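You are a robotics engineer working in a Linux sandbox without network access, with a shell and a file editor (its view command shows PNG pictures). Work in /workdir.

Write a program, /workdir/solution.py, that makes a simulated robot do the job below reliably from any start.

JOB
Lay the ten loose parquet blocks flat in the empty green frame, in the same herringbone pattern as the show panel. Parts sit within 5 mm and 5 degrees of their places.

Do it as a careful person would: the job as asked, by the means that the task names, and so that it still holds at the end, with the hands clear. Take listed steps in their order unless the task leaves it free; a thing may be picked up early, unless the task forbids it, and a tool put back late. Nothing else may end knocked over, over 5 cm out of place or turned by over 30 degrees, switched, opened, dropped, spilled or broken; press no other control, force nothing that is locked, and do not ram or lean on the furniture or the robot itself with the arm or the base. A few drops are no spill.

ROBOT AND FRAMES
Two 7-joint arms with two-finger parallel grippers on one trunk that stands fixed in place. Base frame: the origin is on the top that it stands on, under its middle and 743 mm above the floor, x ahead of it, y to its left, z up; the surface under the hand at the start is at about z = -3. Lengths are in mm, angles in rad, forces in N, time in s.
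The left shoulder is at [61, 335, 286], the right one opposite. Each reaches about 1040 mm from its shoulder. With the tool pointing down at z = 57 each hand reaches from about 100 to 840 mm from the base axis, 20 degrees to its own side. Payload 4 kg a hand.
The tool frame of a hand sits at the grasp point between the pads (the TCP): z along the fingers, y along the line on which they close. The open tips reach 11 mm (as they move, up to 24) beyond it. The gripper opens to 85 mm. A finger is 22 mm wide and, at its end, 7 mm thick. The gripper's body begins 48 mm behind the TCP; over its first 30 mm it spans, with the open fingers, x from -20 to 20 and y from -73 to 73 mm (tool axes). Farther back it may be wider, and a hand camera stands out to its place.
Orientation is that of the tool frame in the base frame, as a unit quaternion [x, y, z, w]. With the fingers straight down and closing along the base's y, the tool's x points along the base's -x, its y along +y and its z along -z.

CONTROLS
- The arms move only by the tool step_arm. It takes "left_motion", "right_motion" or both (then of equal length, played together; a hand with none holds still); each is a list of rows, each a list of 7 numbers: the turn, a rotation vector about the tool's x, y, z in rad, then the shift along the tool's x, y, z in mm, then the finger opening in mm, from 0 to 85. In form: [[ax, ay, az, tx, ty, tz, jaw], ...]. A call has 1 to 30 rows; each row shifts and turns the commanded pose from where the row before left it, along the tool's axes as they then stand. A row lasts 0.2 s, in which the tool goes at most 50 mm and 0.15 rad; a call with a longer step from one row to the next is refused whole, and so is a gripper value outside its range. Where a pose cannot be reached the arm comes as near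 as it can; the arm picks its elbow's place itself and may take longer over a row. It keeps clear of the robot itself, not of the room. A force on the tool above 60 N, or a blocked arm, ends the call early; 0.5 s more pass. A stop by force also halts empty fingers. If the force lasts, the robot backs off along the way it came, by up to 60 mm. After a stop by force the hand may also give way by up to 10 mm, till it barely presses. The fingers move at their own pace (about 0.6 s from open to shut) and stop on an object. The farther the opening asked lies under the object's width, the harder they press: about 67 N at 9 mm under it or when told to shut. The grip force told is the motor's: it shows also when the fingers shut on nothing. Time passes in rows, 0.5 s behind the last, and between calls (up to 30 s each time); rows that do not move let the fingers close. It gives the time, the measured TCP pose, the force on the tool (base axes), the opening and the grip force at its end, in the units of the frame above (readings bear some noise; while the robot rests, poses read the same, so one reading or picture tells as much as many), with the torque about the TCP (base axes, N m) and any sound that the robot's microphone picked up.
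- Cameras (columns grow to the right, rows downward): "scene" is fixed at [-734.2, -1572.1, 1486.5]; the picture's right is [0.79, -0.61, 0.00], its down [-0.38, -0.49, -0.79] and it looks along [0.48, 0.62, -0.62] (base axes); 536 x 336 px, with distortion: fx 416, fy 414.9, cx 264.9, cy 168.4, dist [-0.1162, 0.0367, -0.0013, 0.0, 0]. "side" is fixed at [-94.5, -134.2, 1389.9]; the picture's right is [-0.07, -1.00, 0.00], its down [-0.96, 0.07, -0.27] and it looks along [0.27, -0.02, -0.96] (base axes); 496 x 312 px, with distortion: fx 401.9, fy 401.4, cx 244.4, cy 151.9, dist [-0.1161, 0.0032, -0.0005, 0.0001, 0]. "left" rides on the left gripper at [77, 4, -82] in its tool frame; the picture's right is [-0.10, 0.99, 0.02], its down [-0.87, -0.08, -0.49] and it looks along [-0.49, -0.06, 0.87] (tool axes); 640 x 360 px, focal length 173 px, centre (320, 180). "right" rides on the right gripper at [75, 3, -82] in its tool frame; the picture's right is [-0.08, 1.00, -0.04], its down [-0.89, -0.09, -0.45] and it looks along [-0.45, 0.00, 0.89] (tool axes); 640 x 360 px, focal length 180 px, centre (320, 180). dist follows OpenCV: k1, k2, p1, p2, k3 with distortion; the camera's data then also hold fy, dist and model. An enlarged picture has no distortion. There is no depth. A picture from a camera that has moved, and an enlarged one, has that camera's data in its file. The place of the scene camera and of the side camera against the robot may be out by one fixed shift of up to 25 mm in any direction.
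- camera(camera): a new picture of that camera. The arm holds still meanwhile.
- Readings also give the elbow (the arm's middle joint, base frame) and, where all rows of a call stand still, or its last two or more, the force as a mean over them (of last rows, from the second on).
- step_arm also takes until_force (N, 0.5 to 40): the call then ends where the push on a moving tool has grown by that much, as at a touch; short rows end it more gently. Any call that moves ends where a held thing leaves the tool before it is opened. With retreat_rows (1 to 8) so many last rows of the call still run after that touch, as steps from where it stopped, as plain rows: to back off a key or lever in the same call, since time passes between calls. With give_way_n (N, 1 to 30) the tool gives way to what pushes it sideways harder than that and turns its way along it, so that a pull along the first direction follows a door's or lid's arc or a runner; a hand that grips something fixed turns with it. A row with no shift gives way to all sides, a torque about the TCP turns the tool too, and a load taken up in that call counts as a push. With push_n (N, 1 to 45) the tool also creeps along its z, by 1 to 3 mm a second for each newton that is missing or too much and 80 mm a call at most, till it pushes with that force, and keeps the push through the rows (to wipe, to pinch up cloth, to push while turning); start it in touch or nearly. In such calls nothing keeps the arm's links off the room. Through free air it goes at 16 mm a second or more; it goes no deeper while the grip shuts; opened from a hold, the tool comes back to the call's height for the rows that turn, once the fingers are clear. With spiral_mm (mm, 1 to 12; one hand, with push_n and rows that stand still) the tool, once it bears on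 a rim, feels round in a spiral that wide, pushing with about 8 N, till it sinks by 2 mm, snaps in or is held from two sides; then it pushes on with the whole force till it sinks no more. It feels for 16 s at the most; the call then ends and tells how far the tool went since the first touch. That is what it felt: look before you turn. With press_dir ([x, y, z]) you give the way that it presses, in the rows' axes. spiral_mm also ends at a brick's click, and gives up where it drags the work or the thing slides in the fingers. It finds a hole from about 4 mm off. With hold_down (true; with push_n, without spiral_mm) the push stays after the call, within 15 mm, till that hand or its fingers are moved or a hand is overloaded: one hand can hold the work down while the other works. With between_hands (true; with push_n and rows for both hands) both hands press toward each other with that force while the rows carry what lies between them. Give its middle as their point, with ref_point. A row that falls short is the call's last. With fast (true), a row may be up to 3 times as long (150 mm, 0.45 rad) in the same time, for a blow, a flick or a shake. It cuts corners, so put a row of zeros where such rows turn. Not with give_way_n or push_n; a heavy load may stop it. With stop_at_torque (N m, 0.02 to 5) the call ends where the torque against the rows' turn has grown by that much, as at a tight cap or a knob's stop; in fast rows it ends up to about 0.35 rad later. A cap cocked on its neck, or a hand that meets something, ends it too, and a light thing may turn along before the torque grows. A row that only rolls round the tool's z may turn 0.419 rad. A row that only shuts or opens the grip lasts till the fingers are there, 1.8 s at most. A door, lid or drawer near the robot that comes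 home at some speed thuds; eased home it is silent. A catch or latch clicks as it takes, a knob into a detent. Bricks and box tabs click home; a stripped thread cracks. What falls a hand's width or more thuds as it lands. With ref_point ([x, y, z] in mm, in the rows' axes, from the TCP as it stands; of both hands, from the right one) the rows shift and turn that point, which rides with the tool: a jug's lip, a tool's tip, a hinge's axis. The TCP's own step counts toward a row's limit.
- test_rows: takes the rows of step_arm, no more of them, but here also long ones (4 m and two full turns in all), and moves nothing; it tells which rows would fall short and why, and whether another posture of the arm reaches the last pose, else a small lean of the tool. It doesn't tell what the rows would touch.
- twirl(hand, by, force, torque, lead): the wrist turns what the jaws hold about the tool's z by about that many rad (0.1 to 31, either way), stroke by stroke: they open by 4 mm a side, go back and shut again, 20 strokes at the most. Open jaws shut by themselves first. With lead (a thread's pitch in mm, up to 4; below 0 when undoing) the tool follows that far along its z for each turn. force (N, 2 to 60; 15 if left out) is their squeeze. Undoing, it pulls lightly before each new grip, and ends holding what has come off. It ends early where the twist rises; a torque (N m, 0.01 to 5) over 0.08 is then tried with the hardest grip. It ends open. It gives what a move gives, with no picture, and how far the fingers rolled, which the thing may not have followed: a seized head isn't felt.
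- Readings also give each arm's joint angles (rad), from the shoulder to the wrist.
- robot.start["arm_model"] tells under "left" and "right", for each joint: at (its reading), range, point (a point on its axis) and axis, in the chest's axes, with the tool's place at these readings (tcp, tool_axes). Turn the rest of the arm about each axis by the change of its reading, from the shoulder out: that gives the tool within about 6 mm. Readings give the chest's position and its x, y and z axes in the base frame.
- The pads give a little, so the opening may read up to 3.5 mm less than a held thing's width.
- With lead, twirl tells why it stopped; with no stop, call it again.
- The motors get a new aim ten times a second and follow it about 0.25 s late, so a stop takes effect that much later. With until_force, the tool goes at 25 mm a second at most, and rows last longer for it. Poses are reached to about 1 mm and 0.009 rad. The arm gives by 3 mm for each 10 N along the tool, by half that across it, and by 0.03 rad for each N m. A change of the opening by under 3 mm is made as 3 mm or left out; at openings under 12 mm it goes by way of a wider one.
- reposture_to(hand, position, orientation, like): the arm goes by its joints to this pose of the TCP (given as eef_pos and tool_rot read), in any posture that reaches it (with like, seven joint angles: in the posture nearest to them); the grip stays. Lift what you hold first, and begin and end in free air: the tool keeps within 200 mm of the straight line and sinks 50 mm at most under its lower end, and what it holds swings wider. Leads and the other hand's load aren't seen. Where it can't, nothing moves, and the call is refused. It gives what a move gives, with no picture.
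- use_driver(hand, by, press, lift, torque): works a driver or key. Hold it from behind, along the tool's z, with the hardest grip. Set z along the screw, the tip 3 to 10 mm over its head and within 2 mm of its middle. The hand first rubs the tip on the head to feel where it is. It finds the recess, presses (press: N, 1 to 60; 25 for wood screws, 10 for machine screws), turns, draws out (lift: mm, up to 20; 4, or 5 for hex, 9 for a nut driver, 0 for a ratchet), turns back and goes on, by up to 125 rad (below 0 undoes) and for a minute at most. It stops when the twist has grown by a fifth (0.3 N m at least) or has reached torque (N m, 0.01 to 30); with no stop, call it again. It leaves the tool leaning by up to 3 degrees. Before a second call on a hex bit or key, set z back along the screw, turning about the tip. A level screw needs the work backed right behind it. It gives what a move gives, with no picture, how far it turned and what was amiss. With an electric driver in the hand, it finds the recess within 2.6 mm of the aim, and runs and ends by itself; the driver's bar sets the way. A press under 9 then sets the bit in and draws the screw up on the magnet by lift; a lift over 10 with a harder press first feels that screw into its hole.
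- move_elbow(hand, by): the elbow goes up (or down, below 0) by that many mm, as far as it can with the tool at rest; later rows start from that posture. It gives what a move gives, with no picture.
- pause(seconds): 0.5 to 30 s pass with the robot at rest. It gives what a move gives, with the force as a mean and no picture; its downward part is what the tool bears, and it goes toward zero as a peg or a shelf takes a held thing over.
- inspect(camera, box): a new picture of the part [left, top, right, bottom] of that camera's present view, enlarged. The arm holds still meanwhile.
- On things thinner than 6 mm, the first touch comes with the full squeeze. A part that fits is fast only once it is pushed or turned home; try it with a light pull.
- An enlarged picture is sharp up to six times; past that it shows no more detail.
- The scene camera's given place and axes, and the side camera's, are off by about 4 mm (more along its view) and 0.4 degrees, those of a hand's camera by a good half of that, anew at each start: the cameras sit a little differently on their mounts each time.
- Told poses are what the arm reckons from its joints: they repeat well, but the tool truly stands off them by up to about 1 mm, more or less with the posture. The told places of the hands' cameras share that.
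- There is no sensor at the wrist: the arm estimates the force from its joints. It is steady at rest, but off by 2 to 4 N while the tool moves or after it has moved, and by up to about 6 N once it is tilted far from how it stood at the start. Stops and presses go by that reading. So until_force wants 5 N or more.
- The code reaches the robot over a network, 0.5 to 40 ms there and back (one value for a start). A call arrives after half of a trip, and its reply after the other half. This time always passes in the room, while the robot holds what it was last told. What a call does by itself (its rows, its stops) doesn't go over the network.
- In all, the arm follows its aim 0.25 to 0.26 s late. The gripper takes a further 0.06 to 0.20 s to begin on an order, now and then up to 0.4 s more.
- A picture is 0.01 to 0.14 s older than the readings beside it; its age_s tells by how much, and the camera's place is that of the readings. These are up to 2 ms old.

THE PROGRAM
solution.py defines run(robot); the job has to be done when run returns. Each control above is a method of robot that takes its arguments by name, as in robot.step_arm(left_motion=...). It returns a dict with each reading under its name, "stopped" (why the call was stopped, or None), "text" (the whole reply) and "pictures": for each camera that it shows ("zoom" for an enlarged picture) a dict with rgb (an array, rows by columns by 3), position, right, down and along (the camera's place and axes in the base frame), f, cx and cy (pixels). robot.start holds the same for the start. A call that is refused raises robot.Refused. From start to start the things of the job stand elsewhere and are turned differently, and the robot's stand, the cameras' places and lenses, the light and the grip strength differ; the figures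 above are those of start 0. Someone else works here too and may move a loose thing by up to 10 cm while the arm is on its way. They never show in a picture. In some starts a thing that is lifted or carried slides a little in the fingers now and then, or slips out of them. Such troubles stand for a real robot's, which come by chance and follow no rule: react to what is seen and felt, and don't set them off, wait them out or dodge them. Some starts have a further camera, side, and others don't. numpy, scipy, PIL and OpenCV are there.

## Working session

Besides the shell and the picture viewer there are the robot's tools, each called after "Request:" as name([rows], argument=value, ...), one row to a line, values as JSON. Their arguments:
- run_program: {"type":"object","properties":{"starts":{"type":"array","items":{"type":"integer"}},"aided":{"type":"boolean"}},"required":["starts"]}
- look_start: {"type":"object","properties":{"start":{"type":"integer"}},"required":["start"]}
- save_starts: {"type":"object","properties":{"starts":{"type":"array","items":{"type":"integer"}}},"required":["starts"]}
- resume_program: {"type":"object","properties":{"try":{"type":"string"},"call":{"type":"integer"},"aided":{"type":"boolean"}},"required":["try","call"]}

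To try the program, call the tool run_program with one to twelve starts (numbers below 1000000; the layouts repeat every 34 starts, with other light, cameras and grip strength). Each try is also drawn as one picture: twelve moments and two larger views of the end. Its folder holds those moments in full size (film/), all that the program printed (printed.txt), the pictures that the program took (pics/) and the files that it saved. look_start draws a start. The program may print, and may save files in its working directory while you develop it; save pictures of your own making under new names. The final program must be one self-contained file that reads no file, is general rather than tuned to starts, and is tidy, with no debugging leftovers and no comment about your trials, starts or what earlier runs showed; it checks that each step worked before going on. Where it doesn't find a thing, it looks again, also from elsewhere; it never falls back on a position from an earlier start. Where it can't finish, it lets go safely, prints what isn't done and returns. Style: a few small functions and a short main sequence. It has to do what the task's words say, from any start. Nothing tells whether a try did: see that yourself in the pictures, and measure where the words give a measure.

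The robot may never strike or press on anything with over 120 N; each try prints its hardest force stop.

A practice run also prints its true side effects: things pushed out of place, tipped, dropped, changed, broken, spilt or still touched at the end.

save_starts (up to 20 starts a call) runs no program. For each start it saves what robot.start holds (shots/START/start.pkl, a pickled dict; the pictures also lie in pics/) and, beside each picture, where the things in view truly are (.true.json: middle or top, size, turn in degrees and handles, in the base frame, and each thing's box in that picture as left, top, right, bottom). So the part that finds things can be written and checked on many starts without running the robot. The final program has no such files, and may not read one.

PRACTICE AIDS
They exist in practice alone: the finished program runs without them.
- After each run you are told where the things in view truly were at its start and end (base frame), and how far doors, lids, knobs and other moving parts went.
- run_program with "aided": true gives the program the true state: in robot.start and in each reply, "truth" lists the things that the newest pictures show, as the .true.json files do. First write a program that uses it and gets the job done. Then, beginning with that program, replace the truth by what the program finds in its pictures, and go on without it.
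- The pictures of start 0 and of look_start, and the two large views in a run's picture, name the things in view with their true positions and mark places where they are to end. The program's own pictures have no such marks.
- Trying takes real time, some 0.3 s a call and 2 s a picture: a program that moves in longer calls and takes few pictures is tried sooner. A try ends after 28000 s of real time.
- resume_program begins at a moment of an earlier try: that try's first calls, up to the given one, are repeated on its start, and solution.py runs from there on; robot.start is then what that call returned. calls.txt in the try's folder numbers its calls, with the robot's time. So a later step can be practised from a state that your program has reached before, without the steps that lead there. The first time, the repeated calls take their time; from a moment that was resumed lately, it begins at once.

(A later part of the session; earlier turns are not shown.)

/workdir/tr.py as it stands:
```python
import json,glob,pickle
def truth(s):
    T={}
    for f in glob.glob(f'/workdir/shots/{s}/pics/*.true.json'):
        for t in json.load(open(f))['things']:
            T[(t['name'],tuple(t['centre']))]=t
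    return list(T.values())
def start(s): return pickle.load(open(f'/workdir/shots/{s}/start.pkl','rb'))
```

```bash
cd /workdir; ls runs/003_start0 runs/003_start0/*/; cat runs/003_start0/calls.txt | cut -c1-150; python3 -c "
import pickle,cv2,numpy as np
L=pickle.load(open('runs/003_start0/log.pkl','rb'))
ims=[]
for t,r in L:
    if 'left_eef_pos' in r and t!='test':
        print(t,r['stopped'],r['time'],r['left_eef_pos'],r['left_tool_rot'],r['left_force'],r['left_wrist_torque'],r['left_opening'],r['left_grip_force'],{k:v for k,v in r.items() if not k.startswith(('left_','right_','chest')) and k not in('text','truth','pictures','stopped','time')})
    else:
        print(t,{k:v for k,v in r.items() if k not in('truth','pictures')})
    for c,p in r.get('pictures',{}).items():
        print('    ',c,{a:(b if a!='rgb' else b.shape) for a,b in p.items()})
"
```

```text
runs/003_start0:
calls.txt
film
film.png
log.pkl
pics
printed.txt
solution.py

runs/003_start0/film/:
00_0s.png
01_0s.png
02_7s.png
03_7s.png
04_12s.png
05_12s.png
06_20s.png
07_20s.png
08_26s.png
09_26s.png
10_26s.png
11_26s.png

runs/003_start0/pics/:
000_left.json
000_left.png
000_right.json
000_right.png
000_scene.json
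000_scene.png
000_side.json
000_side.png
003_left.json
003_left.png
004_zoom.json
004_zoom.png
005_zoom.json
005_zoom.png
006_zoom.json
006_zoom.png
010_left.json
010_left.png
011_zoom.json
011_zoom.png
014_left.json
014_left.png
016_left.json
016_left.png
022_left.json
022_left.png
026_zoom.json
026_zoom.png
028_right.json
028_right.png
029_zoom.json
029_zoom.png
033_left.json
033_left.png
1 1.8 s step_arm
2 3.8 s step_arm
3 3.8 s camera
4 3.8 s inspect
5 3.8 s inspect
6 3.8 s inspect
7 3.9 s test_rows
8 7.0 s step_arm
9 7.0 s camera
10 7.0 s inspect
11 7.9 s step_arm
12 9.2 s step_arm
13 9.2 s camera
14 9.9 s step_arm
15 9.9 s camera
16 12.1 s step_arm
17 13.1 s pause
18 14.0 s step_arm
19 16.1 s step_arm
20 16.1 s camera
21 20.2 s step_arm
22 21.2 s pause
23 21.2 s inspect
24 23.4 s step_arm
25 23.4 s camera
26 23.4 s inspect
27 24.6 s step_arm
28 25.8 s step_arm
29 25.8 s camera
go [400, -450, 300] None 1.8 [450.0, 95.0, 278.3] [0.0, 1.0, 0.0, 0.0] [0.0, 0.2, 0.0] [-0.03, 0.0, 0.0] 85.1 0.1 {"right joints allow a turn about the tool's z of": [6.283, -0.698]}
go [330, -117, 200] None 3.8 [329.7, -117.3, 199.7] [0.0, 1.0, 0.001, 0.0] [-1.4, 0.8, -0.7] [-0.16, -0.17, 0.18] 85.1 0.1 {"left joints allow a turn about the tool's z of": [1.745, -5.934]}
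cam {'stopped': None, 'text': 'taken', 'taken': ''}
     left {'position': array([ 252.7, -113. ,  282. ]), 'right': array([ 0.0994,  0.9949, -0.0142]), 'down': array([ 0.8669, -0.0797,  0.492 ]), 'along': array([ 0.4884, -0.0612, -0.8705]), 'f': 172.6, 'cx': 320.0, 'cy': 180.0, 'age_s': 0.05, 'rgb': (360, 640, 3)}
zoom {'stopped': None, 'text': '2.00 times; it has an f, cx and cy of its own', '2.00 times; it has an f, cx and cy of its own': ''}
     zoom {'position': array([ 252.7, -113. ,  282. ]), 'right': array([ 0.0994,  0.9949, -0.0142]), 'down': array([ 0.8669, -0.0797,  0.492 ]), 'along': array([ 0.4884, -0.0612, -0.8705]), 'f': 345.2, 'cx': 320.0, 'cy': 360.0, 'age_s': 0.05, 'rgb': (360, 640, 3)}
zoom {'stopped': None, 'text': '3.60 times; it has an f, cx and cy of its own', '3.60 times; it has an f, cx and cy of its own': ''}
     zoom {'position': array([ 252.7, -113. ,  282. ]), 'right': array([ 0.0994,  0.9949, -0.0143]), 'down': array([ 0.8669, -0.0796,  0.492 ]), 'along': array([ 0.4884, -0.0613, -0.8705]), 'f': 621.4, 'cx': 572.0, 'cy': 576.0, 'age_s': 0.026, 'rgb': (360, 640, 3)}
zoom {'stopped': None, 'text': '1.20 times; it has an f, cx and cy of its own', '1.20 times; it has an f, cx and cy of its own': ''}
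     zoom {'position': array([ 324.6, -447.5,  382.1]), 'right': array([0.0815, 0.9957, 0.0455]), 'down': array([ 0.8873, -0.0933,  0.4516]), 'along': array([ 0.4539,  0.0034, -0.8911]), 'f': 216.5, 'cx': 256.0, 'cy': 216.0, 'age_s': 0.039, 'rgb': (360, 640, 3)}
test {'stopped': None, 'text': 'left hand would fall short: row 1, 2 (row 1: joint 4 at its end (1 is at the shoulder); short by 630.0 mm and 0.0 rad; no clear posture reaches the last pose from here)', 'left hand would fall short': 'row 1, 2 (row 1: joint 4 at its end (1 is at the shoulder); short by 630.0 mm and 0.0 rad; no clear posture reaches the last pose from here)'}
go [372, 160, 100] None 7.0 [372.6, 160.8, 100.1] [0.707, -0.707, 0.0, 0.0] [-0.6, -0.2, -0.8] [0.01, -0.19, 0.08] 85.1 0.0 {"left joints allow a turn about the tool's z of": [3.142, -5.411]}
cam {'stopped': None, 'text': 'taken', 'taken': ''}
     left {'position': array([367.9,  83.7, 182.4]), 'right': array([-0.9949,  0.0992, -0.0164]), 'down': array([0.0783, 0.8669, 0.4923]), 'along': array([ 0.0631,  0.4885, -0.8702]), 'f': 172.6, 'cx': 320.0, 'cy': 180.0, 'age_s': 0.046, 'rgb': (360, 640, 3)}
zoom {'stopped': None, 'text': '1.80 times; it has an f, cx and cy of its own', '1.80 times; it has an f, cx and cy of its own': ''}
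     zoom {'position': array([367.9,  83.7, 182.4]), 'right': array([-0.9949,  0.0993, -0.0165]), 'down': array([0.0783, 0.8669, 0.4923]), 'along': array([ 0.0632,  0.4885, -0.8702]), 'f': 310.7, 'cx': 320.0, 'cy': 216.0, 'age_s': 0.023, 'rgb': (360, 640, 3)}
go [372, 160, 28] None 7.9 [371.9, 159.2, 27.4] [-0.707, 0.708, 0.0, 0.0] [-0.4, -1.5, 1.1] [0.23, 0.03, 0.12] 60.3 0.0 {"left joints allow a turn about the tool's z of": [3.142, -5.411]}
go [372, 160, 28] None 9.2 [371.9, 159.8, 28.1] [0.707, -0.707, 0.0, 0.0] [0.0, -0.4, 1.4] [-0.16, -0.01, 0.07] 45.1 66.8 {"left joints allow a turn about the tool's z of": [3.142, -5.411]}
cam {'stopped': None, 'text': 'taken', 'taken': ''}
     left {'position': array([367.2,  83. , 110.6]), 'right': array([-0.9948,  0.1003, -0.0157]), 'down': array([0.0796, 0.8665, 0.4928]), 'along': array([ 0.063 ,  0.4889, -0.8701]), 'f': 172.6, 'cx': 320.0, 'cy': 180.0, 'age_s': 0.038, 'rgb': (360, 640, 3)}
go [372, 160, 60] None 9.9 [372.1, 160.6, 60.3] [-0.707, 0.708, 0.0, 0.0] [-0.5, 1.6, -2.7] [-0.13, -0.07, 0.17] 45.1 66.8 {"left joints allow a turn about the tool's z of": [3.142, -5.236]}
cam {'stopped': None, 'text': 'taken', 'taken': ''}
     left {'position': array([367.6,  83.6, 142.7]), 'right': array([-0.9948,  0.1006, -0.0163]), 'down': array([0.0795, 0.8666, 0.4926]), 'along': array([ 0.0637,  0.4887, -0.8701]), 'f': 172.6, 'cx': 320.0, 'cy': 180.0, 'age_s': 0.024, 'rgb': (360, 640, 3)}
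go [372, 160, 20] stopped in row 2 (left hand): the force on the tool changed by as much as was asked; the commanded pose now lies on the row's line, as far along as the tool got 12.1 [372.7, 159.7, 28.2] [0.707, -0.707, 0.0, 0.0] [-1.4, 0.3, 0.1] [-0.11, -0.24, 0.18] 45.1 66.8 {"left joints allow a turn about the tool's z of": [3.142, -5.411], 'stopped in row 2 (left hand)': "the force on the tool changed by as much as was asked; the commanded pose now lies on the row's line, as far along as the tool got"}
pause None 13.1 [372.7, 159.7, 28.2] [-0.707, 0.708, 0.0, 0.0] [-2.0, 0.0, -1.7] [-0.09, -0.34, 0.17] 45.1 66.9 {}
go [372, 160, 80] None 14.0 [371.9, 160.2, 80.6] [0.707, -0.707, 0.0, 0.0] [0.1, 0.7, -2.4] [-0.1, -0.06, -0.02] 45.1 66.8 {"left joints allow a turn about the tool's z of": [3.142, -5.236]}
go [287, -117, 70] None 16.1 [287.6, -117.3, 69.4] [0.709, -0.705, 0.0, 0.0] [-0.5, 0.7, -2.0] [-0.05, -0.02, 0.06] 45.1 66.9 {"left joints allow a turn about the tool's z of": [3.491, -4.363]}
cam {'stopped': None, 'text': 'taken', 'taken': ''}
     left {'position': array([ 283.3, -194.5,  151.9]), 'right': array([-0.9953,  0.0945, -0.017 ]), 'down': array([0.0739, 0.867 , 0.4928]), 'along': array([ 0.0614,  0.4893, -0.8699]), 'f': 172.6, 'cx': 320.0, 'cy': 180.0, 'age_s': 0.027, 'rgb': (360, 640, 3)}
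go [287, -117, 20] stopped in row 18 (left hand): the force on the tool changed by as much as was asked; the commanded pose now lies on the row's line, as far along as the tool got 20.2 [287.9, -118.8, 39.7] [-0.707, 0.708, -0.001, -0.001] [-2.8, 0.5, -0.2] [-0.02, -0.42, 0.22] 45.1 67.7 {"left joints allow a turn about the tool's z of": [3.491, -4.363], 'stopped in row 18 (left hand)': "the force on the tool changed by as much as was asked; the commanded pose now lies on the row's line, as far along as the tool got"}
pause None 21.2 [287.8, -118.3, 39.9] [-0.707, 0.708, -0.001, -0.001] [-2.9, 1.5, -1.4] [-0.14, -0.43, 0.19] 45.1 66.9 {}
zoom {'stopped': None, 'text': '1.00 times; it has an f, cx and cy of its own', '1.00 times; it has an f, cx and cy of its own': ''}
     zoom {'position': array([ 282.9, -195.1,  122.3]), 'right': array([-0.9946,  0.1018, -0.0167]), 'down': array([0.0805, 0.8675, 0.4907]), 'along': array([ 0.0645,  0.4868, -0.8711]), 'f': 172.6, 'cx': 320.0, 'cy': 180.0, 'age_s': 0.046, 'rgb': (360, 640, 3)}
go [400, -450, 150] None 23.4 [287.7, -118.3, 39.9] [-0.707, 0.708, -0.001, -0.001] [-3.3, 2.0, 0.6] [-0.31, -0.52, 0.15] 45.1 67.0 {'right hand out of reach, approached as far as the arm can': 'row 8 (row 8: joint 6, 7 at its end (1 is at the shoulder); short by 12.0 mm and 0.14 rad)', "right joints allow a turn about the tool's z of": [6.283, 0.0]}
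cam {'stopped': None, 'text': 'taken', 'taken': ''}
     right {'position': array([ 340.9, -528.1,  264.4]), 'right': array([-0.7316,  0.6539,  0.1925]), 'down': array([0.5625, 0.4197, 0.7123]), 'along': array([ 0.385 ,  0.6295, -0.675 ]), 'f': 180.4, 'cx': 320.0, 'cy': 180.0, 'age_s': 0.023, 'rgb': (360, 640, 3)}
zoom {'stopped': None, 'text': '1.50 times; it has an f, cx and cy of its own', '1.50 times; it has an f, cx and cy of its own': ''}
     zoom {'position': array([ 340.9, -528.1,  264.4]), 'right': array([-0.7316,  0.6539,  0.1925]), 'down': array([0.5625, 0.4197, 0.7122]), 'along': array([ 0.3849,  0.6294, -0.6751]), 'f': 270.6, 'cx': 320.0, 'cy': 120.0, 'age_s': 0.033, 'rgb': (360, 640, 3)}
go [287.7, -118.3, 39.9] None 24.6 [287.7, -118.3, 39.9] [-0.707, 0.708, -0.001, -0.001] [-3.0, 1.6, 0.0] [-0.1, -0.44, 0.15] 55.1 0.0 {"left joints allow a turn about the tool's z of": [3.491, -4.363]}
go [287, -117, 120] None 25.8 [287.3, -116.9, 120.6] [0.709, -0.705, 0.001, 0.001] [-1.0, 0.8, -0.8] [-0.13, -0.13, 0.1] 55.1 0.0 {"left joints allow a turn about the tool's z of": [3.491, -4.363]}
cam {'stopped': None, 'text': 'taken', 'taken': ''}
     left {'position': array([ 283.4, -193.4,  203. ]), 'right': array([-0.9956,  0.0925, -0.0164]), 'down': array([0.0726, 0.8682, 0.4909]), 'along': array([ 0.0596,  0.4875, -0.8711]), 'f': 172.6, 'cx': 320.0, 'cy': 180.0, 'age_s': 0.035, 'rgb': (360, 640, 3)}
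```

View /workdir/runs/003_start0/film.png

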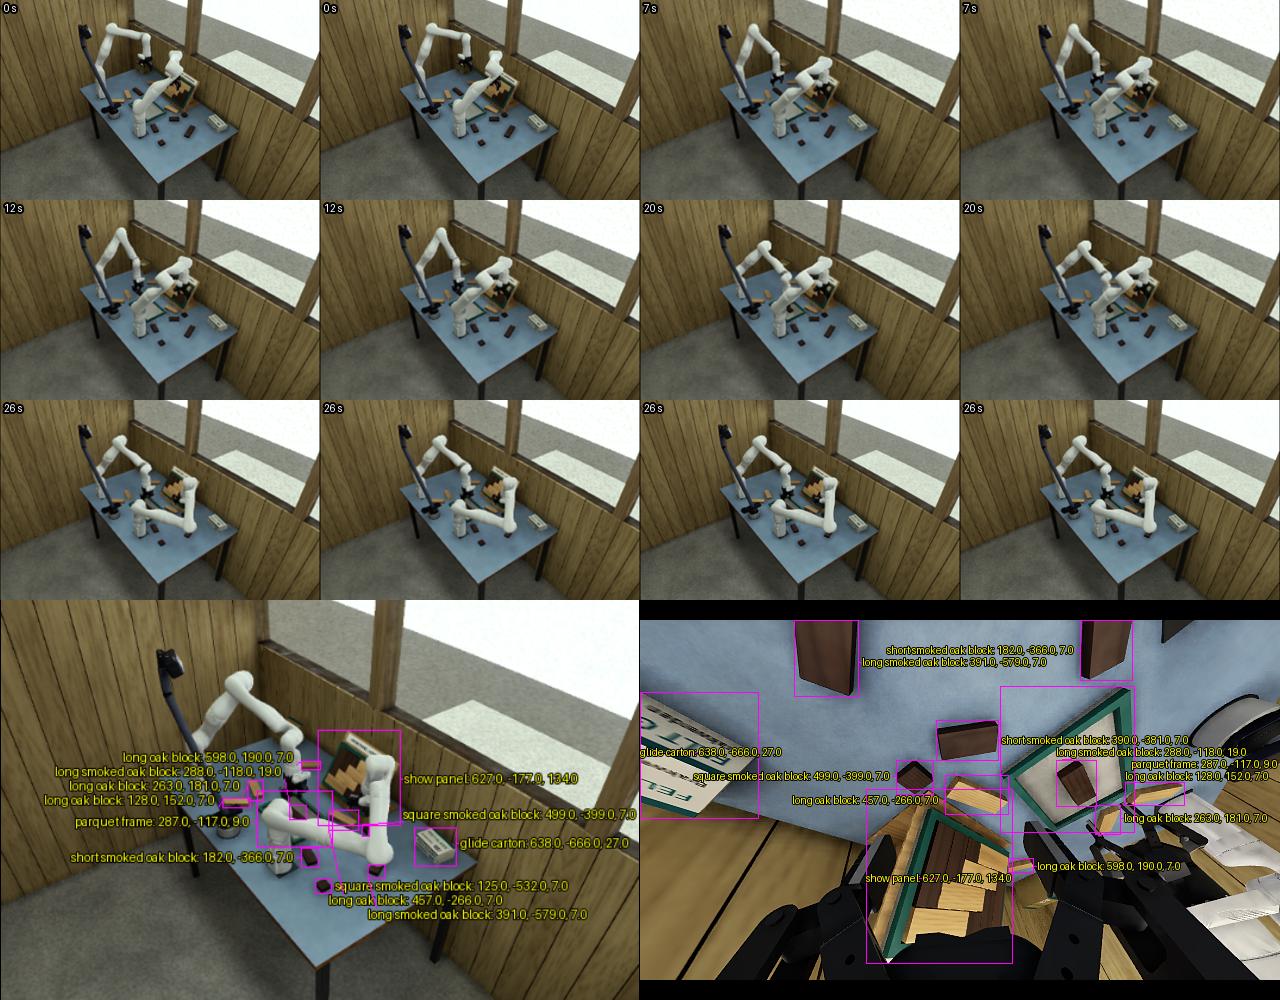

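```bash
cd /workdir; cat > mont.py <<'E'
import sys,cv2,numpy as np
def mont(files,out,cols=2,scale=1.0):
    ims=[cv2.imread(f) if isinstance(f,str) else f for f in files]
    h=max(i.shape[0] for i in ims);w=max(i.shape[1] for i in ims)
    T=[]
    for f,i in zip(files,ims):
        t=np.zeros((h,w,3),np.uint8);t[:i.shape[0],:i.shape[1]]=i
        if scale!=1: t=cv2.resize(t,None,fx=scale,fy=scale,interpolation=cv2.INTER_AREA if scale<1 else cv2.INTER_CUBIC)
        if isinstance(f,str): cv2.putText(t,f.split('/')[-1][:-4],(3,14),0,0.5,(0,255,255),1)
        T.append(t)
    while len(T)%cols:T.append(np.zeros_like(T[0]))
    cv2.imwrite(out,np.vstack([np.hstack(T[i:i+cols]) for i in range(0,len(T),cols)]))
if __name__=='__main__': mont(sys.argv[4:],sys.argv[1],int(sys.argv[2]),float(sys.argv[3]))
E
cd runs/003_start0/pics; python3 /workdir/mont.py /workdir/v/m.png 2 1 003_left.png 004_zoom.png 005_zoom.png 006_zoom.png 010_left.png 014_left.png 022_left.png 026_zoom.png 028_right.png 033_left.png
```

```text
(no output)
```

View /workdir/v/m.png

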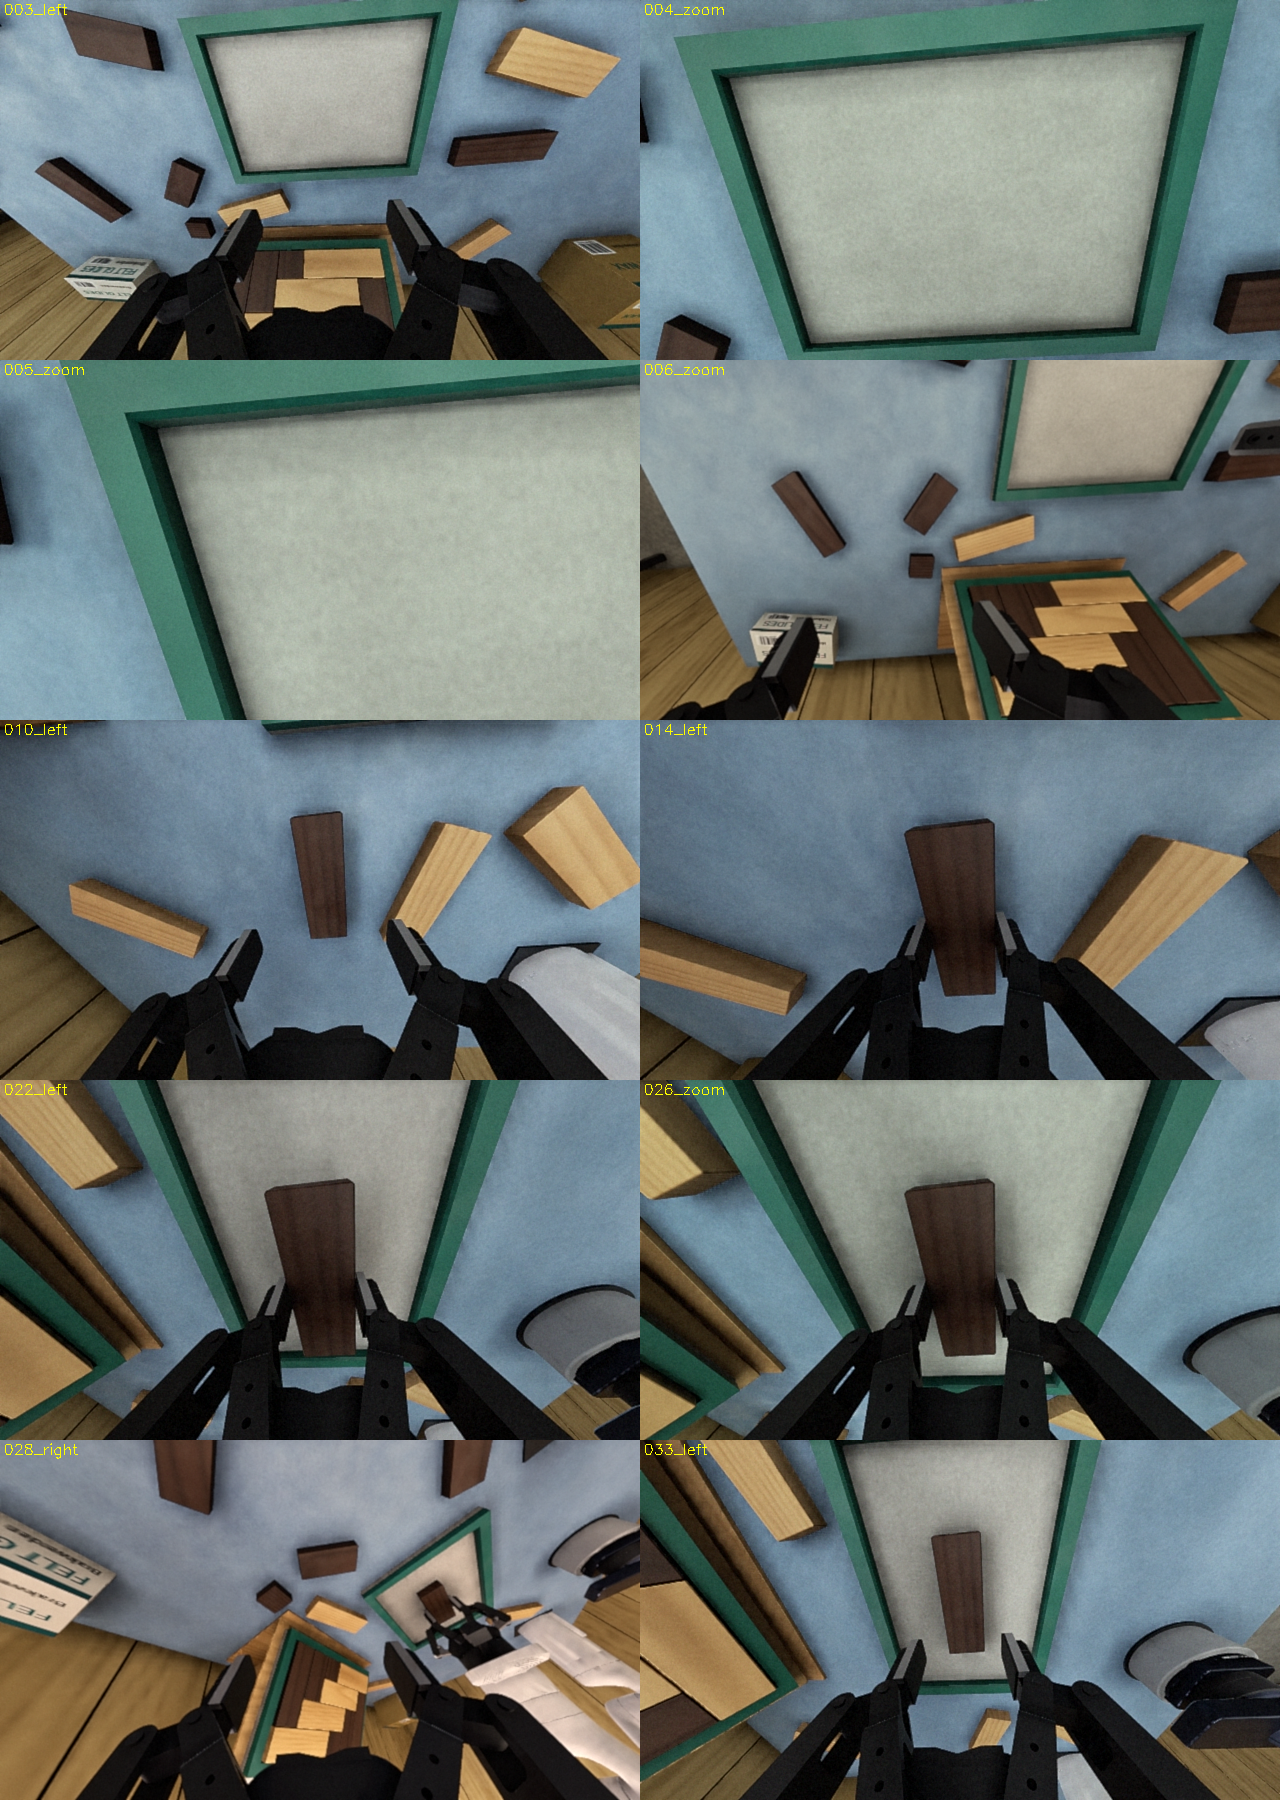

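```bash
cd /workdir
python3 -c "
from tr import *
import numpy as np
D=[]
SL=[('oak',r-1.5,r-1.5) for r in range(4)]+[('L',-2.5,.5),('S',-1.5,1),('Q',-.5,1.5),('L',2.5,-.5),('S',1.5,-1),('Q',.5,-1.5)]
for s in range(34):
    T=truth(s)
    g=lambda n:[t for t in T if n in t['name']][0]
    fr=g('frame')
    D.append(fr['size']+g('long')['size']+[g('short')['size'][0]])
    p=fr['size'][0]/6.77; a=np.radians(fr['yaw'])
    R=np.array([[np.cos(a),-np.sin(a)],[np.sin(a),np.cos(a)]])
    out=[]
    def dist(c): return [int(np.hypot(c[0]-60,c[1]-y)) for y in (330,-330)]
    ok=lambda d:[250<x<720 for x in d]
    sl=[]
    for n,u,v in SL:
        c=fr['centre'][:2]+R@[u*p,v*p]; d=dist(c); sl.append('-LRB'[ok(d)[0]+2*ok(d)[1]])
        if not any(ok(d)): out.append(('slot',n,d))
    bl=[]
    for t in sorted(T,key=lambda t:t['name']):
        if 'block' in t['name']:
            d=dist(t['centre']); bl.append('-LRB'[ok(d)[0]+2*ok(d)[1]])
            if not any(ok(d)) or (t['centre'][0]<130 and abs(t['centre'][1])<330): out.append((t['name'][:5],[int(x) for x in t['centre'][:2]],int(t['yaw']),d))
    print(s,''.join(sl),''.join(bl),*out)
D=np.array(D); k=(D[:,0]+D[:,1]+D[:,3]); print((D/k[:,None]).mean(0)*k.mean(), (D/k[:,None]).std(0)*k.mean()/6)
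"
```

```text
0 BBBBBBBLLL RBLBBRLR-R ('long ', [128, 152], -39, [190, 486]) ('squar', [125, -532], 175, [864, 212])
1 BBBBBBBBBB -L-RRRBBLL ('long ', [201, -459], 2, [801, 191]) ('long ', [296, -373], 16, [741, 239]) ('long ', [56, 185], 25, [145, 515]) ('squar', [126, -223], 147, [556, 125])
2 BBBBBBBBBB RRRLLLRRBL ('long ', [54, -101], 176, [431, 229])
3 BBBBBBBBBB B-R-R-BBRL ('long ', [115, -14], 105, [348, 320]) ('long ', [733, -34], 178, [765, 735]) ('long ', [781, -218], 87, [905, 729]) ('long ', [742, 98], -93, [720, 805])
4 RRBB-BBBRR --LLLBBBBR ('slot', 'L', [232, 741]) ('long ', [4, 453], 45, [135, 785]) ('long ', [142, 560], -61, [244, 893]) ('squar', [90, 100], -73, [231, 431])
5 BBBBBBBBBB BLLLBLBBLB ('short', [-57, 94], 54, [263, 439]) ('squar', [100, -116], -178, [447, 217])
6 RBBBBBBBBB -LLLLBL-LL ('long ', [213, 446], -97, [192, 790]) ('short', [287, 399], -108, [237, 763]) ('squar', [79, -229], 60, [559, 102]) ('squar', [96, -126], -26, [457, 207])
7 BBBBBBBBBB RRBLBR-LLR ('long ', [88, 169], -56, [163, 499]) ('short', [284, -397], -142, [760, 233]) ('squar', [-9, -199], -153, [533, 148])
8 RRBBBBBBBR BLLLB-LBRB ('long ', [163, 530], -43, [224, 866]) ('squar', [76, 117], 163, [213, 447])
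9 BBBBBBBBBB RLLBLRRRLL ('long ', [84, 155], -179, [176, 485]) ('long ', [59, -209], -2, [539, 121])
10 BBBBBBBBBB BLLLLLRLBB ('long ', [-33, -138], -152, [477, 213]) ('short', [52, 154], 108, [176, 484])
11 BBBBBBBBBB LRLRBRBBRL ('long ', [84, 121], -86, [210, 451]) ('short', [106, -59], -84, [391, 274])
12 BBBBBBBBBB RBBRBLBRRR ('long ', [68, -162], 83, [492, 168]) ('short', [128, 42], -80, [295, 378])
13 BBBBBBBBBB -RRBRLLBLB ('long ', [251, 395], -78, [201, 749]) ('long ', [83, 140], -81, [191, 470]) ('short', [84, -195], -64, [525, 137])
14 RRBB-BBBRR LB-BLLB-LB ('slot', 'L', [247, 720]) ('long ', [215, 512], 174, [239, 856]) ('short', [79, 461], -139, [132, 791]) ('squar', [-23, -129], 46, [466, 217])
15 RRBB-BBBRR -LLBBLLBRL ('slot', 'L', [238, 728]) ('long ', [69, 531], 139, [201, 861]) ('squar', [30, 119], 1, [213, 450]) ('squar', [102, -127], 90, [458, 207])
16 BBBBBBBBBB -BLBL-BRRB ('long ', [776, 83], -161, [757, 826]) ('long ', [769, -37], 136, [798, 767]) ('squar', [113, 159], 9, [179, 491]) ('squar', [92, 17], -22, [314, 348])
17 LBBBLBBBRR LBBLLLLBBB ('long ', [120, -139], -38, [472, 200]) ('short', [102, 74], -99, [259, 406]) ('squar', [-61, 94], -24, [265, 440])
18 BBBBBBBBBB BRBRBLLR-B ('short', [-26, 268], 89, [106, 604]) ('squar', [254, -387], 158, [742, 202])
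19 BBBBBBBBBB RRRLRLLB-L ('long ', [89, 153], 82, [179, 483]) ('squar', [227, -394], 149, [743, 178]) ('squar', [95, -106], 77, [437, 226])
20 BBBBBBBBBB R-BLBRLR-R ('long ', [300, 360], -28, [241, 730]) ('squar', [232, -448], 30, [796, 208])
21 LBBBLLLBBB -BLLLLBBBB ('long ', [152, 466], 92, [164, 801]) ('squar', [93, 56], -123, [275, 387])
22 RBBBLLBBBR BLL-BBLBRB ('long ', [122, 538], -99, [217, 870]) ('squar', [55, 178], -138, [152, 508])
23 RBBBBBBBBB BL--RBLLLR ('long ', [306, -360], -46, [732, 247]) ('long ', [211, 443], 83, [188, 787]) ('long ', [40, 183], 71, [148, 513]) ('short', [100, -193], -25, [524, 142])
24 BBBBBBBBBB LBRR-B-LRB ('long ', [33, -101], 4, [431, 230]) ('long ', [826, 5], 74, [832, 836]) ('short', [788, -338], 59, [988, 728])
25 RBBBBBBBBB BBLL-RLLRR ('long ', [170, 448], -28, [161, 785]) ('long ', [56, 186], 130, [144, 516]) ('short', [98, -183], -70, [514, 151])
26 BBBBBBBBBB RBRRLBBLLB ('squar', [14, -113], -155, [445, 221])
27 LLBRBBB-LL RBBRBBR-RR ('slot', 'L', [764, 241]) ('long ', [113, 2], 65, [332, 336]) ('short', [64, -575], 40, [905, 245])
28 BBBBBBBBBR BLLLBLLBRL ('long ', [102, -114], 110, [445, 220]) ('squar', [-14, 131], -167, [212, 466])
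29 BBBBBBBBBB RBBLBRL-LR ('short', [38, -189], -50, [519, 142]) ('short', [277, -425], 111, [785, 236])
30 BBBBBBBBBB LLBBR-BRRL ('long ', [744, 42], -3, [742, 778]) ('squar', [31, 103], -107, [228, 433])
31 LBBRBBBRLL BRRBBLRRLR ('long ', [69, -95], 16, [425, 235])
32 BBBBBBBBBB BRBLRRLLL- ('long ', [35, 208], 169, [124, 538]) ('squar', [183, -385], -33, [725, 134])
33 RRBBLLBBRR LLBLBLBBBR ('squar', [40, 127], 87, [203, 457])
[328.94033849 231.5891476   26.32211855 145.23521979  47.87913683
  22.2614415   96.56123161] [0.04586879 0.03568795 0.04357419 0.04094063 0.04263731 0.04880548
 0.04659662]
```

```bash
cd /workdir
cat > kin.py <<'E'
import numpy as np, pickle, time
from scipy.spatial.transform import Rotation as Rot
def down(yaw,lean=0,side=0): return Rot.from_euler('z',yaw).as_matrix()@np.diag([-1.,1,-1])@Rot.from_euler('YX',[lean,side]).as_matrix()
class Kin:
    def __init__(s,start,h):
        m=start['arm_model'][h]; c=np.array(start['chest position'])
        s.at=np.array(m['at']);s.pt=np.array(m['point'])+c;s.ax=np.array(m['axis']);s.ax/=np.linalg.norm(s.ax,axis=1)[:,None]
        s.tcp=np.array(m['tcp'])+c;s.R=np.array(m['tool_axes']).T;s.rng=np.array(m['range'])
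    def fk(s,q):
        R=np.eye(3);t=np.zeros(3);P=[];A=[]
        for i in range(7):
            P.append(R@s.pt[i]+t);A.append(R@s.ax[i])
            Ri=Rot.from_rotvec(s.ax[i]*(q[i]-s.at[i])).as_matrix()
            t=t+R@(s.pt[i]-Ri@s.pt[i]);R=R@Ri
        return R@s.tcp+t,R@s.R,np.array(P),np.array(A)
    def ik(s,p,R,q,q3=0):
        q=np.array(q,float)
        for it in range(100):
            p0,R0,P,A=s.fk(q)
            e=np.r_[(p-p0)/400,Rot.from_matrix(R@R0.T).as_rotvec(),q3-q[2]]
            J=np.vstack([np.cross(A,p0-P).T/400,A.T,np.eye(7)[2]])
            d=np.linalg.solve(J.T@J+1e-3*np.eye(7),J.T@e);q+=d/max(1,abs(d).max()/.3)
            if abs(e).max()<1e-4:break
        return (q+np.pi)%(2*np.pi)-np.pi,abs(e).max()
E
cp kin.py solution.py; cat >> solution.py <<'E'
def run(robot):
    S={'r':robot.start}; K={h:Kin(robot.start,h) for h in('left','right')}
    log=[]; C={}
    np.set_printoptions(precision=2,suppress=True,linewidth=200)
    def keep(r,tag,h):
        S['r']=r
        q=r[h+'_joint angles']
        log.append((tag,r)); print(tag,r['time'],r['stopped'],r[h+'_eef_pos'],q,K[h].fk(q)[0]-r[h+'_eef_pos'],{k:v for k,v in r.items() if not k.startswith(('left_','right_','chest')) and 'allow' not in k and k not in('text','truth','pictures','stopped','time')}); return r
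    def rows(h,p,R,jaw=60):
        p0,R0=C[h]
        rv=Rot.from_matrix(R0.T@R).as_rotvec();d=np.array(p)-p0
        n=int(max(np.linalg.norm(d)/40,np.linalg.norm(rv)/.14))+1
        return [[float(x) for x in [*(rv/n),*((R0@Rot.from_rotvec(rv*i/n).as_matrix()).T@d/n),jaw]] for i in range(n)]
    def go(h,p,R,**kw):
        r=rows(h,p,R);C[h]=(np.array(p,float),R)
        return keep(robot.step_arm(**{h+'_motion':r},**kw),f'go {p}',h)
    def test(h,p,R):
        r=rows(h,p,R);print('test',p,len(r),robot.test_rows(**{h+'_motion':r})['text'])
    def rep(h,p,R,q3=0,q=None):
        e=0
        if q is None: q,e=K[h].ik(np.array(p,float),R,S['r'][h+'_joint angles'],q3)
        else: p,R=K[h].fk(q)[:2]
        try:
            keep(robot.reposture_to(hand=h,position=[float(x) for x in p],orientation=Rot.from_matrix(R).as_quat().tolist(),like=[float(x) for x in q]),f'rep {p} {q} {e:.4f}',h);C[h]=(np.array(p,float),R)
        except robot.Refused as x: print('refused',p,q,x)
    rep('right',[400,-330,450],down(-.6))
    rep('right',0,0,q=[0,-.1,0,1.0,0,1.95,2.9])
    robot.camera(camera='right')
    rep('left',[400,200,350],down(.6))
    go('left',[300,-100,100],down(1.5))
    go('left',[400,400,100],down(3))
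    go('left',[300,-100,100],down(4.5))
    go('left',[330,330,100],down(3))
    go('left',[300,-100,100],down(.3))
    rep('left',[300,-100,100],down(.3))
    rep('left',[300,-100,100],down(4.5))
    rep('left',[200,-100,100],down(2))
    for p in ([100,0,60],[0,0,60],[0,0,150],[0,0,300],[0,-130,60],[-30,-200,60],[60,-330,60],[60,330,60],[-60,100,60],[400,-350,60],[60,-230,30]): test('left',p,down(2))
    rep('left',[0,-170,100],down(2))
    rep('left',[0,-170,100],down(2),q3=.5)
    rep('left',[0,-170,100],down(2),q3=-.5)
    robot.camera(camera='left');robot.camera(camera='side')
    rep('left',[250,-100,150],down(2))
    rep('left',[380,-290,100],down(2))
    rep('left',[220,120,100],down(2))
    rep('left',[300,0,300],down(np.pi/2))
    robot.inspect(camera='scene',box=[200,60,300,170])
    rep('left',[300,0,300],down(2.46))
    robot.inspect(camera='scene',box=[200,60,300,170])
    rep('left',[300,0,300],down(2.46-np.pi/2))
    robot.inspect(camera='scene',box=[200,60,300,170])
    robot.inspect(camera='scene',box=[130,130,230,220])
    pickle.dump(log,open('log.pkl','wb'))
E
```

```text
(no output)
```

Request:
run_program(starts=[0], aided=true)

```text
start 0: the program ran to its end; ended at 75 s after 38 calls; force stops 0; side effects: none; picture: runs/004_start0/film.png
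truly, at the start (base frame, mm): long smoked oak block middle [372.0, 160.0, 7.0], turned 90.0 degrees; long oak block middle [128.0, 152.0, 7.0], turned -39.0 degrees; long oak block middle [263.0, 181.0, 7.0], turned 72.0 degrees; short smoked oak block middle [182.0, -366.0, 7.0], turned 74.0 degrees; long oak block middle [598.0, 190.0, 7.0], turned 143.0 degrees; square smoked oak block middle [125.0, -532.0, 7.0], turned 175.0 degrees; square smoked oak block middle [499.0, -399.0, 7.0], turned -97.0 degrees; short smoked oak block middle [390.0, -381.0, 7.0], turned -38.0 degrees; long oak block middle [457.0, -266.0, 7.0], turned 103.0 degrees; long smoked oak block middle [391.0, -579.0, 7.0], turned -157.0 degrees; show panel middle [627.0, -177.0, 134.0], turned -93.0 degrees; parquet frame middle [287.0, -117.0, 9.0], turned -92.0 degrees
truly, at the end (base frame, mm): long smoked oak block middle [372.0, 160.0, 7.0], turned 90.0 degrees; long oak block middle [128.0, 152.0, 7.0], turned -39.0 degrees; long oak block middle [263.0, 181.0, 7.0], turned 72.0 degrees; short smoked oak block middle [182.0, -366.0, 7.0], turned 74.0 degrees; long oak block middle [598.0, 190.0, 7.0], turned 143.0 degrees; square smoked oak block middle [125.0, -532.0, 7.0], turned 175.0 degrees; square smoked oak block middle [499.0, -399.0, 7.0], turned -97.0 degrees; short smoked oak block middle [390.0, -381.0, 7.0], turned -38.0 degrees; long oak block middle [457.0, -266.0, 7.0], turned 103.0 degrees; long smoked oak block middle [391.0, -579.0, 7.0], turned -157.0 degrees; parquet frame middle [287.0, -117.0, 9.0], turned -92.0 degrees; show panel middle [627.0, -177.0, 134.0], turned -93.0 degrees

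test [60, 330, 60] 12 left hand would fall short: row 7, 8, 9, 10, 11, 12 (row 7: joint 4 at its end (1 is at the shoulder); short by 28.0 mm and 0.0 rad; no clear posture reaches the last pose from here)
test [-60, 100, 60] 9 left hand would fall short: row 5, 6, 7, 8, 9 (row 5: the arm would meet the robot's body; short by 23.0 mm and 0.0 rad; no clear posture reaches the last pose from here; it does with the tool turned by [-0.087, -0.244, 0.0] rad about the base axes)
test [400, -350, 60] 9 left hand would fall short: row 9 (row 9: joint 4 at its end (1 is at the shoulder); short by 30.0 mm and 0.0 rad; no clear posture reaches the last pose from here; it does with the tool turned by [-0.244, -0.105, 0.0] rad about the base axes)
test [60, -230, 30] 6 left hand would fall short: row 5, 6 (row 5: the arm would meet the robot's body; short by 16.0 mm and 0.0 rad; no clear posture reaches the last pose from here; it does with the tool turned by [-0.471, -0.209, 0.0] rad about the base axes)
rep [0, -170, 100] [ 1.69  0.68  0.    1.6  -0.    0.87 -0.55] 0.0000 49.8 None [-0.5, -169.8, 100.2] [1.682, 0.679, -0.01, 1.597, 0.012, 0.864, -0.559] [ 0.97 -0.69 -0.31] {}
refused [0, -170, 100] [ 1.99  0.71  0.5   1.61 -0.41  0.92 -0.21] it found no way there; nothing moved
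rep [0, -170, 100] [ 1.39  0.74 -0.5   1.58  0.42  0.92 -0.89] 0.0000 51.8 None [0.3, -170.1, 99.6] [1.379, 0.749, -0.511, 1.581, 0.428, 0.925, -0.895] [ 0.17 -0.58 -0.12] {}
rep [250, -100, 150] [ 1.15  0.54 -0.    1.66 -0.    0.94 -0.01] 0.0000 55.0 None [250.3, -99.9, 150.0] [1.136, 0.545, -0.028, 1.662, 0.024, 0.935, -0.031] [ 0.14 -0.51 -0.58] {}
rep [380, -290, 100] [1.09 1.16 0.   0.54 0.   1.43 0.05] 0.0000 58.5 None [380.2, -290.0, 100.0] [1.087, 1.166, -0.017, 0.541, 0.014, 1.436, 0.04] [ 0.24  0.28 -0.66] {}
rep [220, 120, 100] [ 0.91  0.29 -0.    2.38 -0.    0.48  0.23] 0.0000 63.9 None [220.2, 120.5, 100.2] [0.89, 0.29, -0.024, 2.377, 0.01, 0.475, 0.215] [ 0.1   0.18 -0.37] {}
rep [300, 0, 300] [ 0.94  0.25  0.    1.59 -0.    1.3   0.63] 0.0000 67.0 None [300.1, 0.4, 300.3] [0.916, 0.253, -0.03, 1.587, 0.009, 1.302, 0.623] [ 0.03 -0.14 -0.24] {}
rep [300, 0, 300] [ 0.94  0.25 -0.    1.59 -0.    1.3  -0.26] 0.0000 70.2 None [299.8, 0.2, 300.2] [0.929, 0.253, -0.01, 1.587, 0.0, 1.304, -0.257] [-0.03  0.31 -0.24] {}
rep [300, 0, 300] [ 0.94  0.25 -0.    1.59 -0.    1.3   1.31] 0.0001 75.5 None [300.0, 0.4, 299.9] [0.908, 0.251, -0.042, 1.59, 0.014, 1.299, 1.3] [-0.09  0.2   0.14] {}
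```

```bash
cd /workdir; head -20 runs/004_start0/printed.txt | cut -c1-330; cd runs/004_start0/pics; ls *.png;  python3 /workdir/mont.py /workdir/v/m.png 3 1 $(ls *.png | grep -v -e ^000 -e side)
```

```text
rep [400, -330, 450] [-0.    0.07  0.    1.33  0.    1.74  2.55] 0.0000 4.1 None [400.0, -329.7, 450.1] [-0.037, 0.073, -0.035, 1.325, 0.0, 1.744, 2.543] [-0.18  0.1  -0.23] {}
rep [ 353.22 -328.46  603.27] [0, -0.1, 0, 1.0, 0, 1.95, 2.9] 0.0000 5.9 None [352.7, -328.6, 603.4] [-0.031, -0.101, -0.026, 1.002, -0.005, 1.948, 2.906] [ 0.31  0.91 -0.37] {}
rep [400, 200, 350] [ 0.36  0.13  0.    1.58 -0.    1.43  2.18] 0.0000 7.9 None [399.3, 199.8, 350.0] [0.335, 0.124, -0.03, 1.587, 0.003, 1.429, 2.18] [ 0.23  0.4  -0.16] {}
go [300, -100, 100] 10.9 None [300.2, -100.0, 99.5] [1.052, 0.661, -0.01, 1.637, 0.009, 0.845, 0.574] [ 0.37  0.07 -0.13] {}
go [400, 400, 100] 14.2 None [399.5, 400.7, 100.0] [0.106, 0.436, 0.415, 2.138, -0.295, 0.625, 0.663] [ 0.15  0.28 -0.19] {}
go [300, -100, 100] 17.4 None [299.5, -99.8, 99.8] [1.562, 0.78, 0.833, 1.665, -0.661, 1.0, -1.862] [ 0.25  0.67 -0.24] {}
go [330, 330, 100] 20.4 None [329.6, 329.8, 100.4] [-0.143, 0.307, -0.173, 2.354, 0.113, 0.489, 0.024] [ 0.11 -0.4  -0.25] {}
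go [300, -100, 100] 24.9 None [300.2, -99.9, 99.9] [0.576, 0.838, -0.838, 1.613, 0.703, 1.021, 1.208] [-0.27 -0.28 -0.3 ] {}
rep [300, -100, 100] [ 1.06  0.66  0.    1.64 -0.    0.84  1.78] 0.0000 27.8 None [300.4, -100.4, 100.5] [1.077, 0.656, 0.028, 1.642, -0.023, 0.841, 1.805] [-0.36  0.16 -0.07] {}
rep [300, -100, 100] [ 1.06  0.66 -0.    1.64 -0.    0.84 -2.42] 0.0000 40.5 None [299.7, -100.2, 100.0] [1.077, 0.656, 0.024, 1.642, -0.021, 0.84, -2.396] [-0.91 -0.96  0.44] {}
rep [200, -100, 100] [ 1.25  0.59 -0.    1.78 -0.    0.77 -0.11] 0.0000 47.8 None [199.7, -100.5, 100.3] [1.248, 0.588, -0.01, 1.785, 0.009, 0.766, -0.12] [-0.08 -0.07  0.02] {}
test [100, 0, 60] 4 every row is in reach
test [0, 0, 60] 6 left hand would fall short: row 5, 6 (row 5: the arm would meet the robot's body; short by 22.0 mm and 0.0 rad; no clear posture reaches the last pose from here)
test [0, 0, 150] 6 left hand would fall short: row 6 (row 6: the arm would meet the robot's body; short by 37.0 mm and 0.0 rad; no clear posture reaches the last pose from here)
test [0, 0, 300] 8 left hand would fall short: row 8 (row 8: the arm would meet the robot's body; short by 19.0 mm and 0.0 rad; no clear posture reaches the last pose from here)
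test [0, -130, 60] 6 every row is in reach
test [-30, -200, 60] 7 every row is in reach
test [60, -330, 60] 7 left hand would fall short: row 4, 5, 6, 7 (row 4: the arm would meet the other arm; short by 7.0 mm and 0.0 rad; no clear posture reaches the last pose from here)
test [60, 330, 60] 12 left hand would fall short: row 7, 8, 9, 10, 11, 12 (row 7: joint 4 at its end (1 is at the shoulder); short by 28.0 mm and 0.0 rad; no clear posture reaches the last pose from here)
test [-60, 100, 60] 9 left hand would fall short: row 5, 6, 7, 8, 9 (row 5: the arm would meet the robot's body; short by 23.0 mm and 0.0 rad; no clear posture reaches the last pose from here; it does with the tool turned by [-0.087, -0.244, 0.0] rad about the base axes)
000_left.png
000_right.png
000_scene.png
000_side.png
004_right.png
033_left.png
034_side.png
041_zoom.png
044_zoom.png
047_zoom.png
048_zoom.png
```

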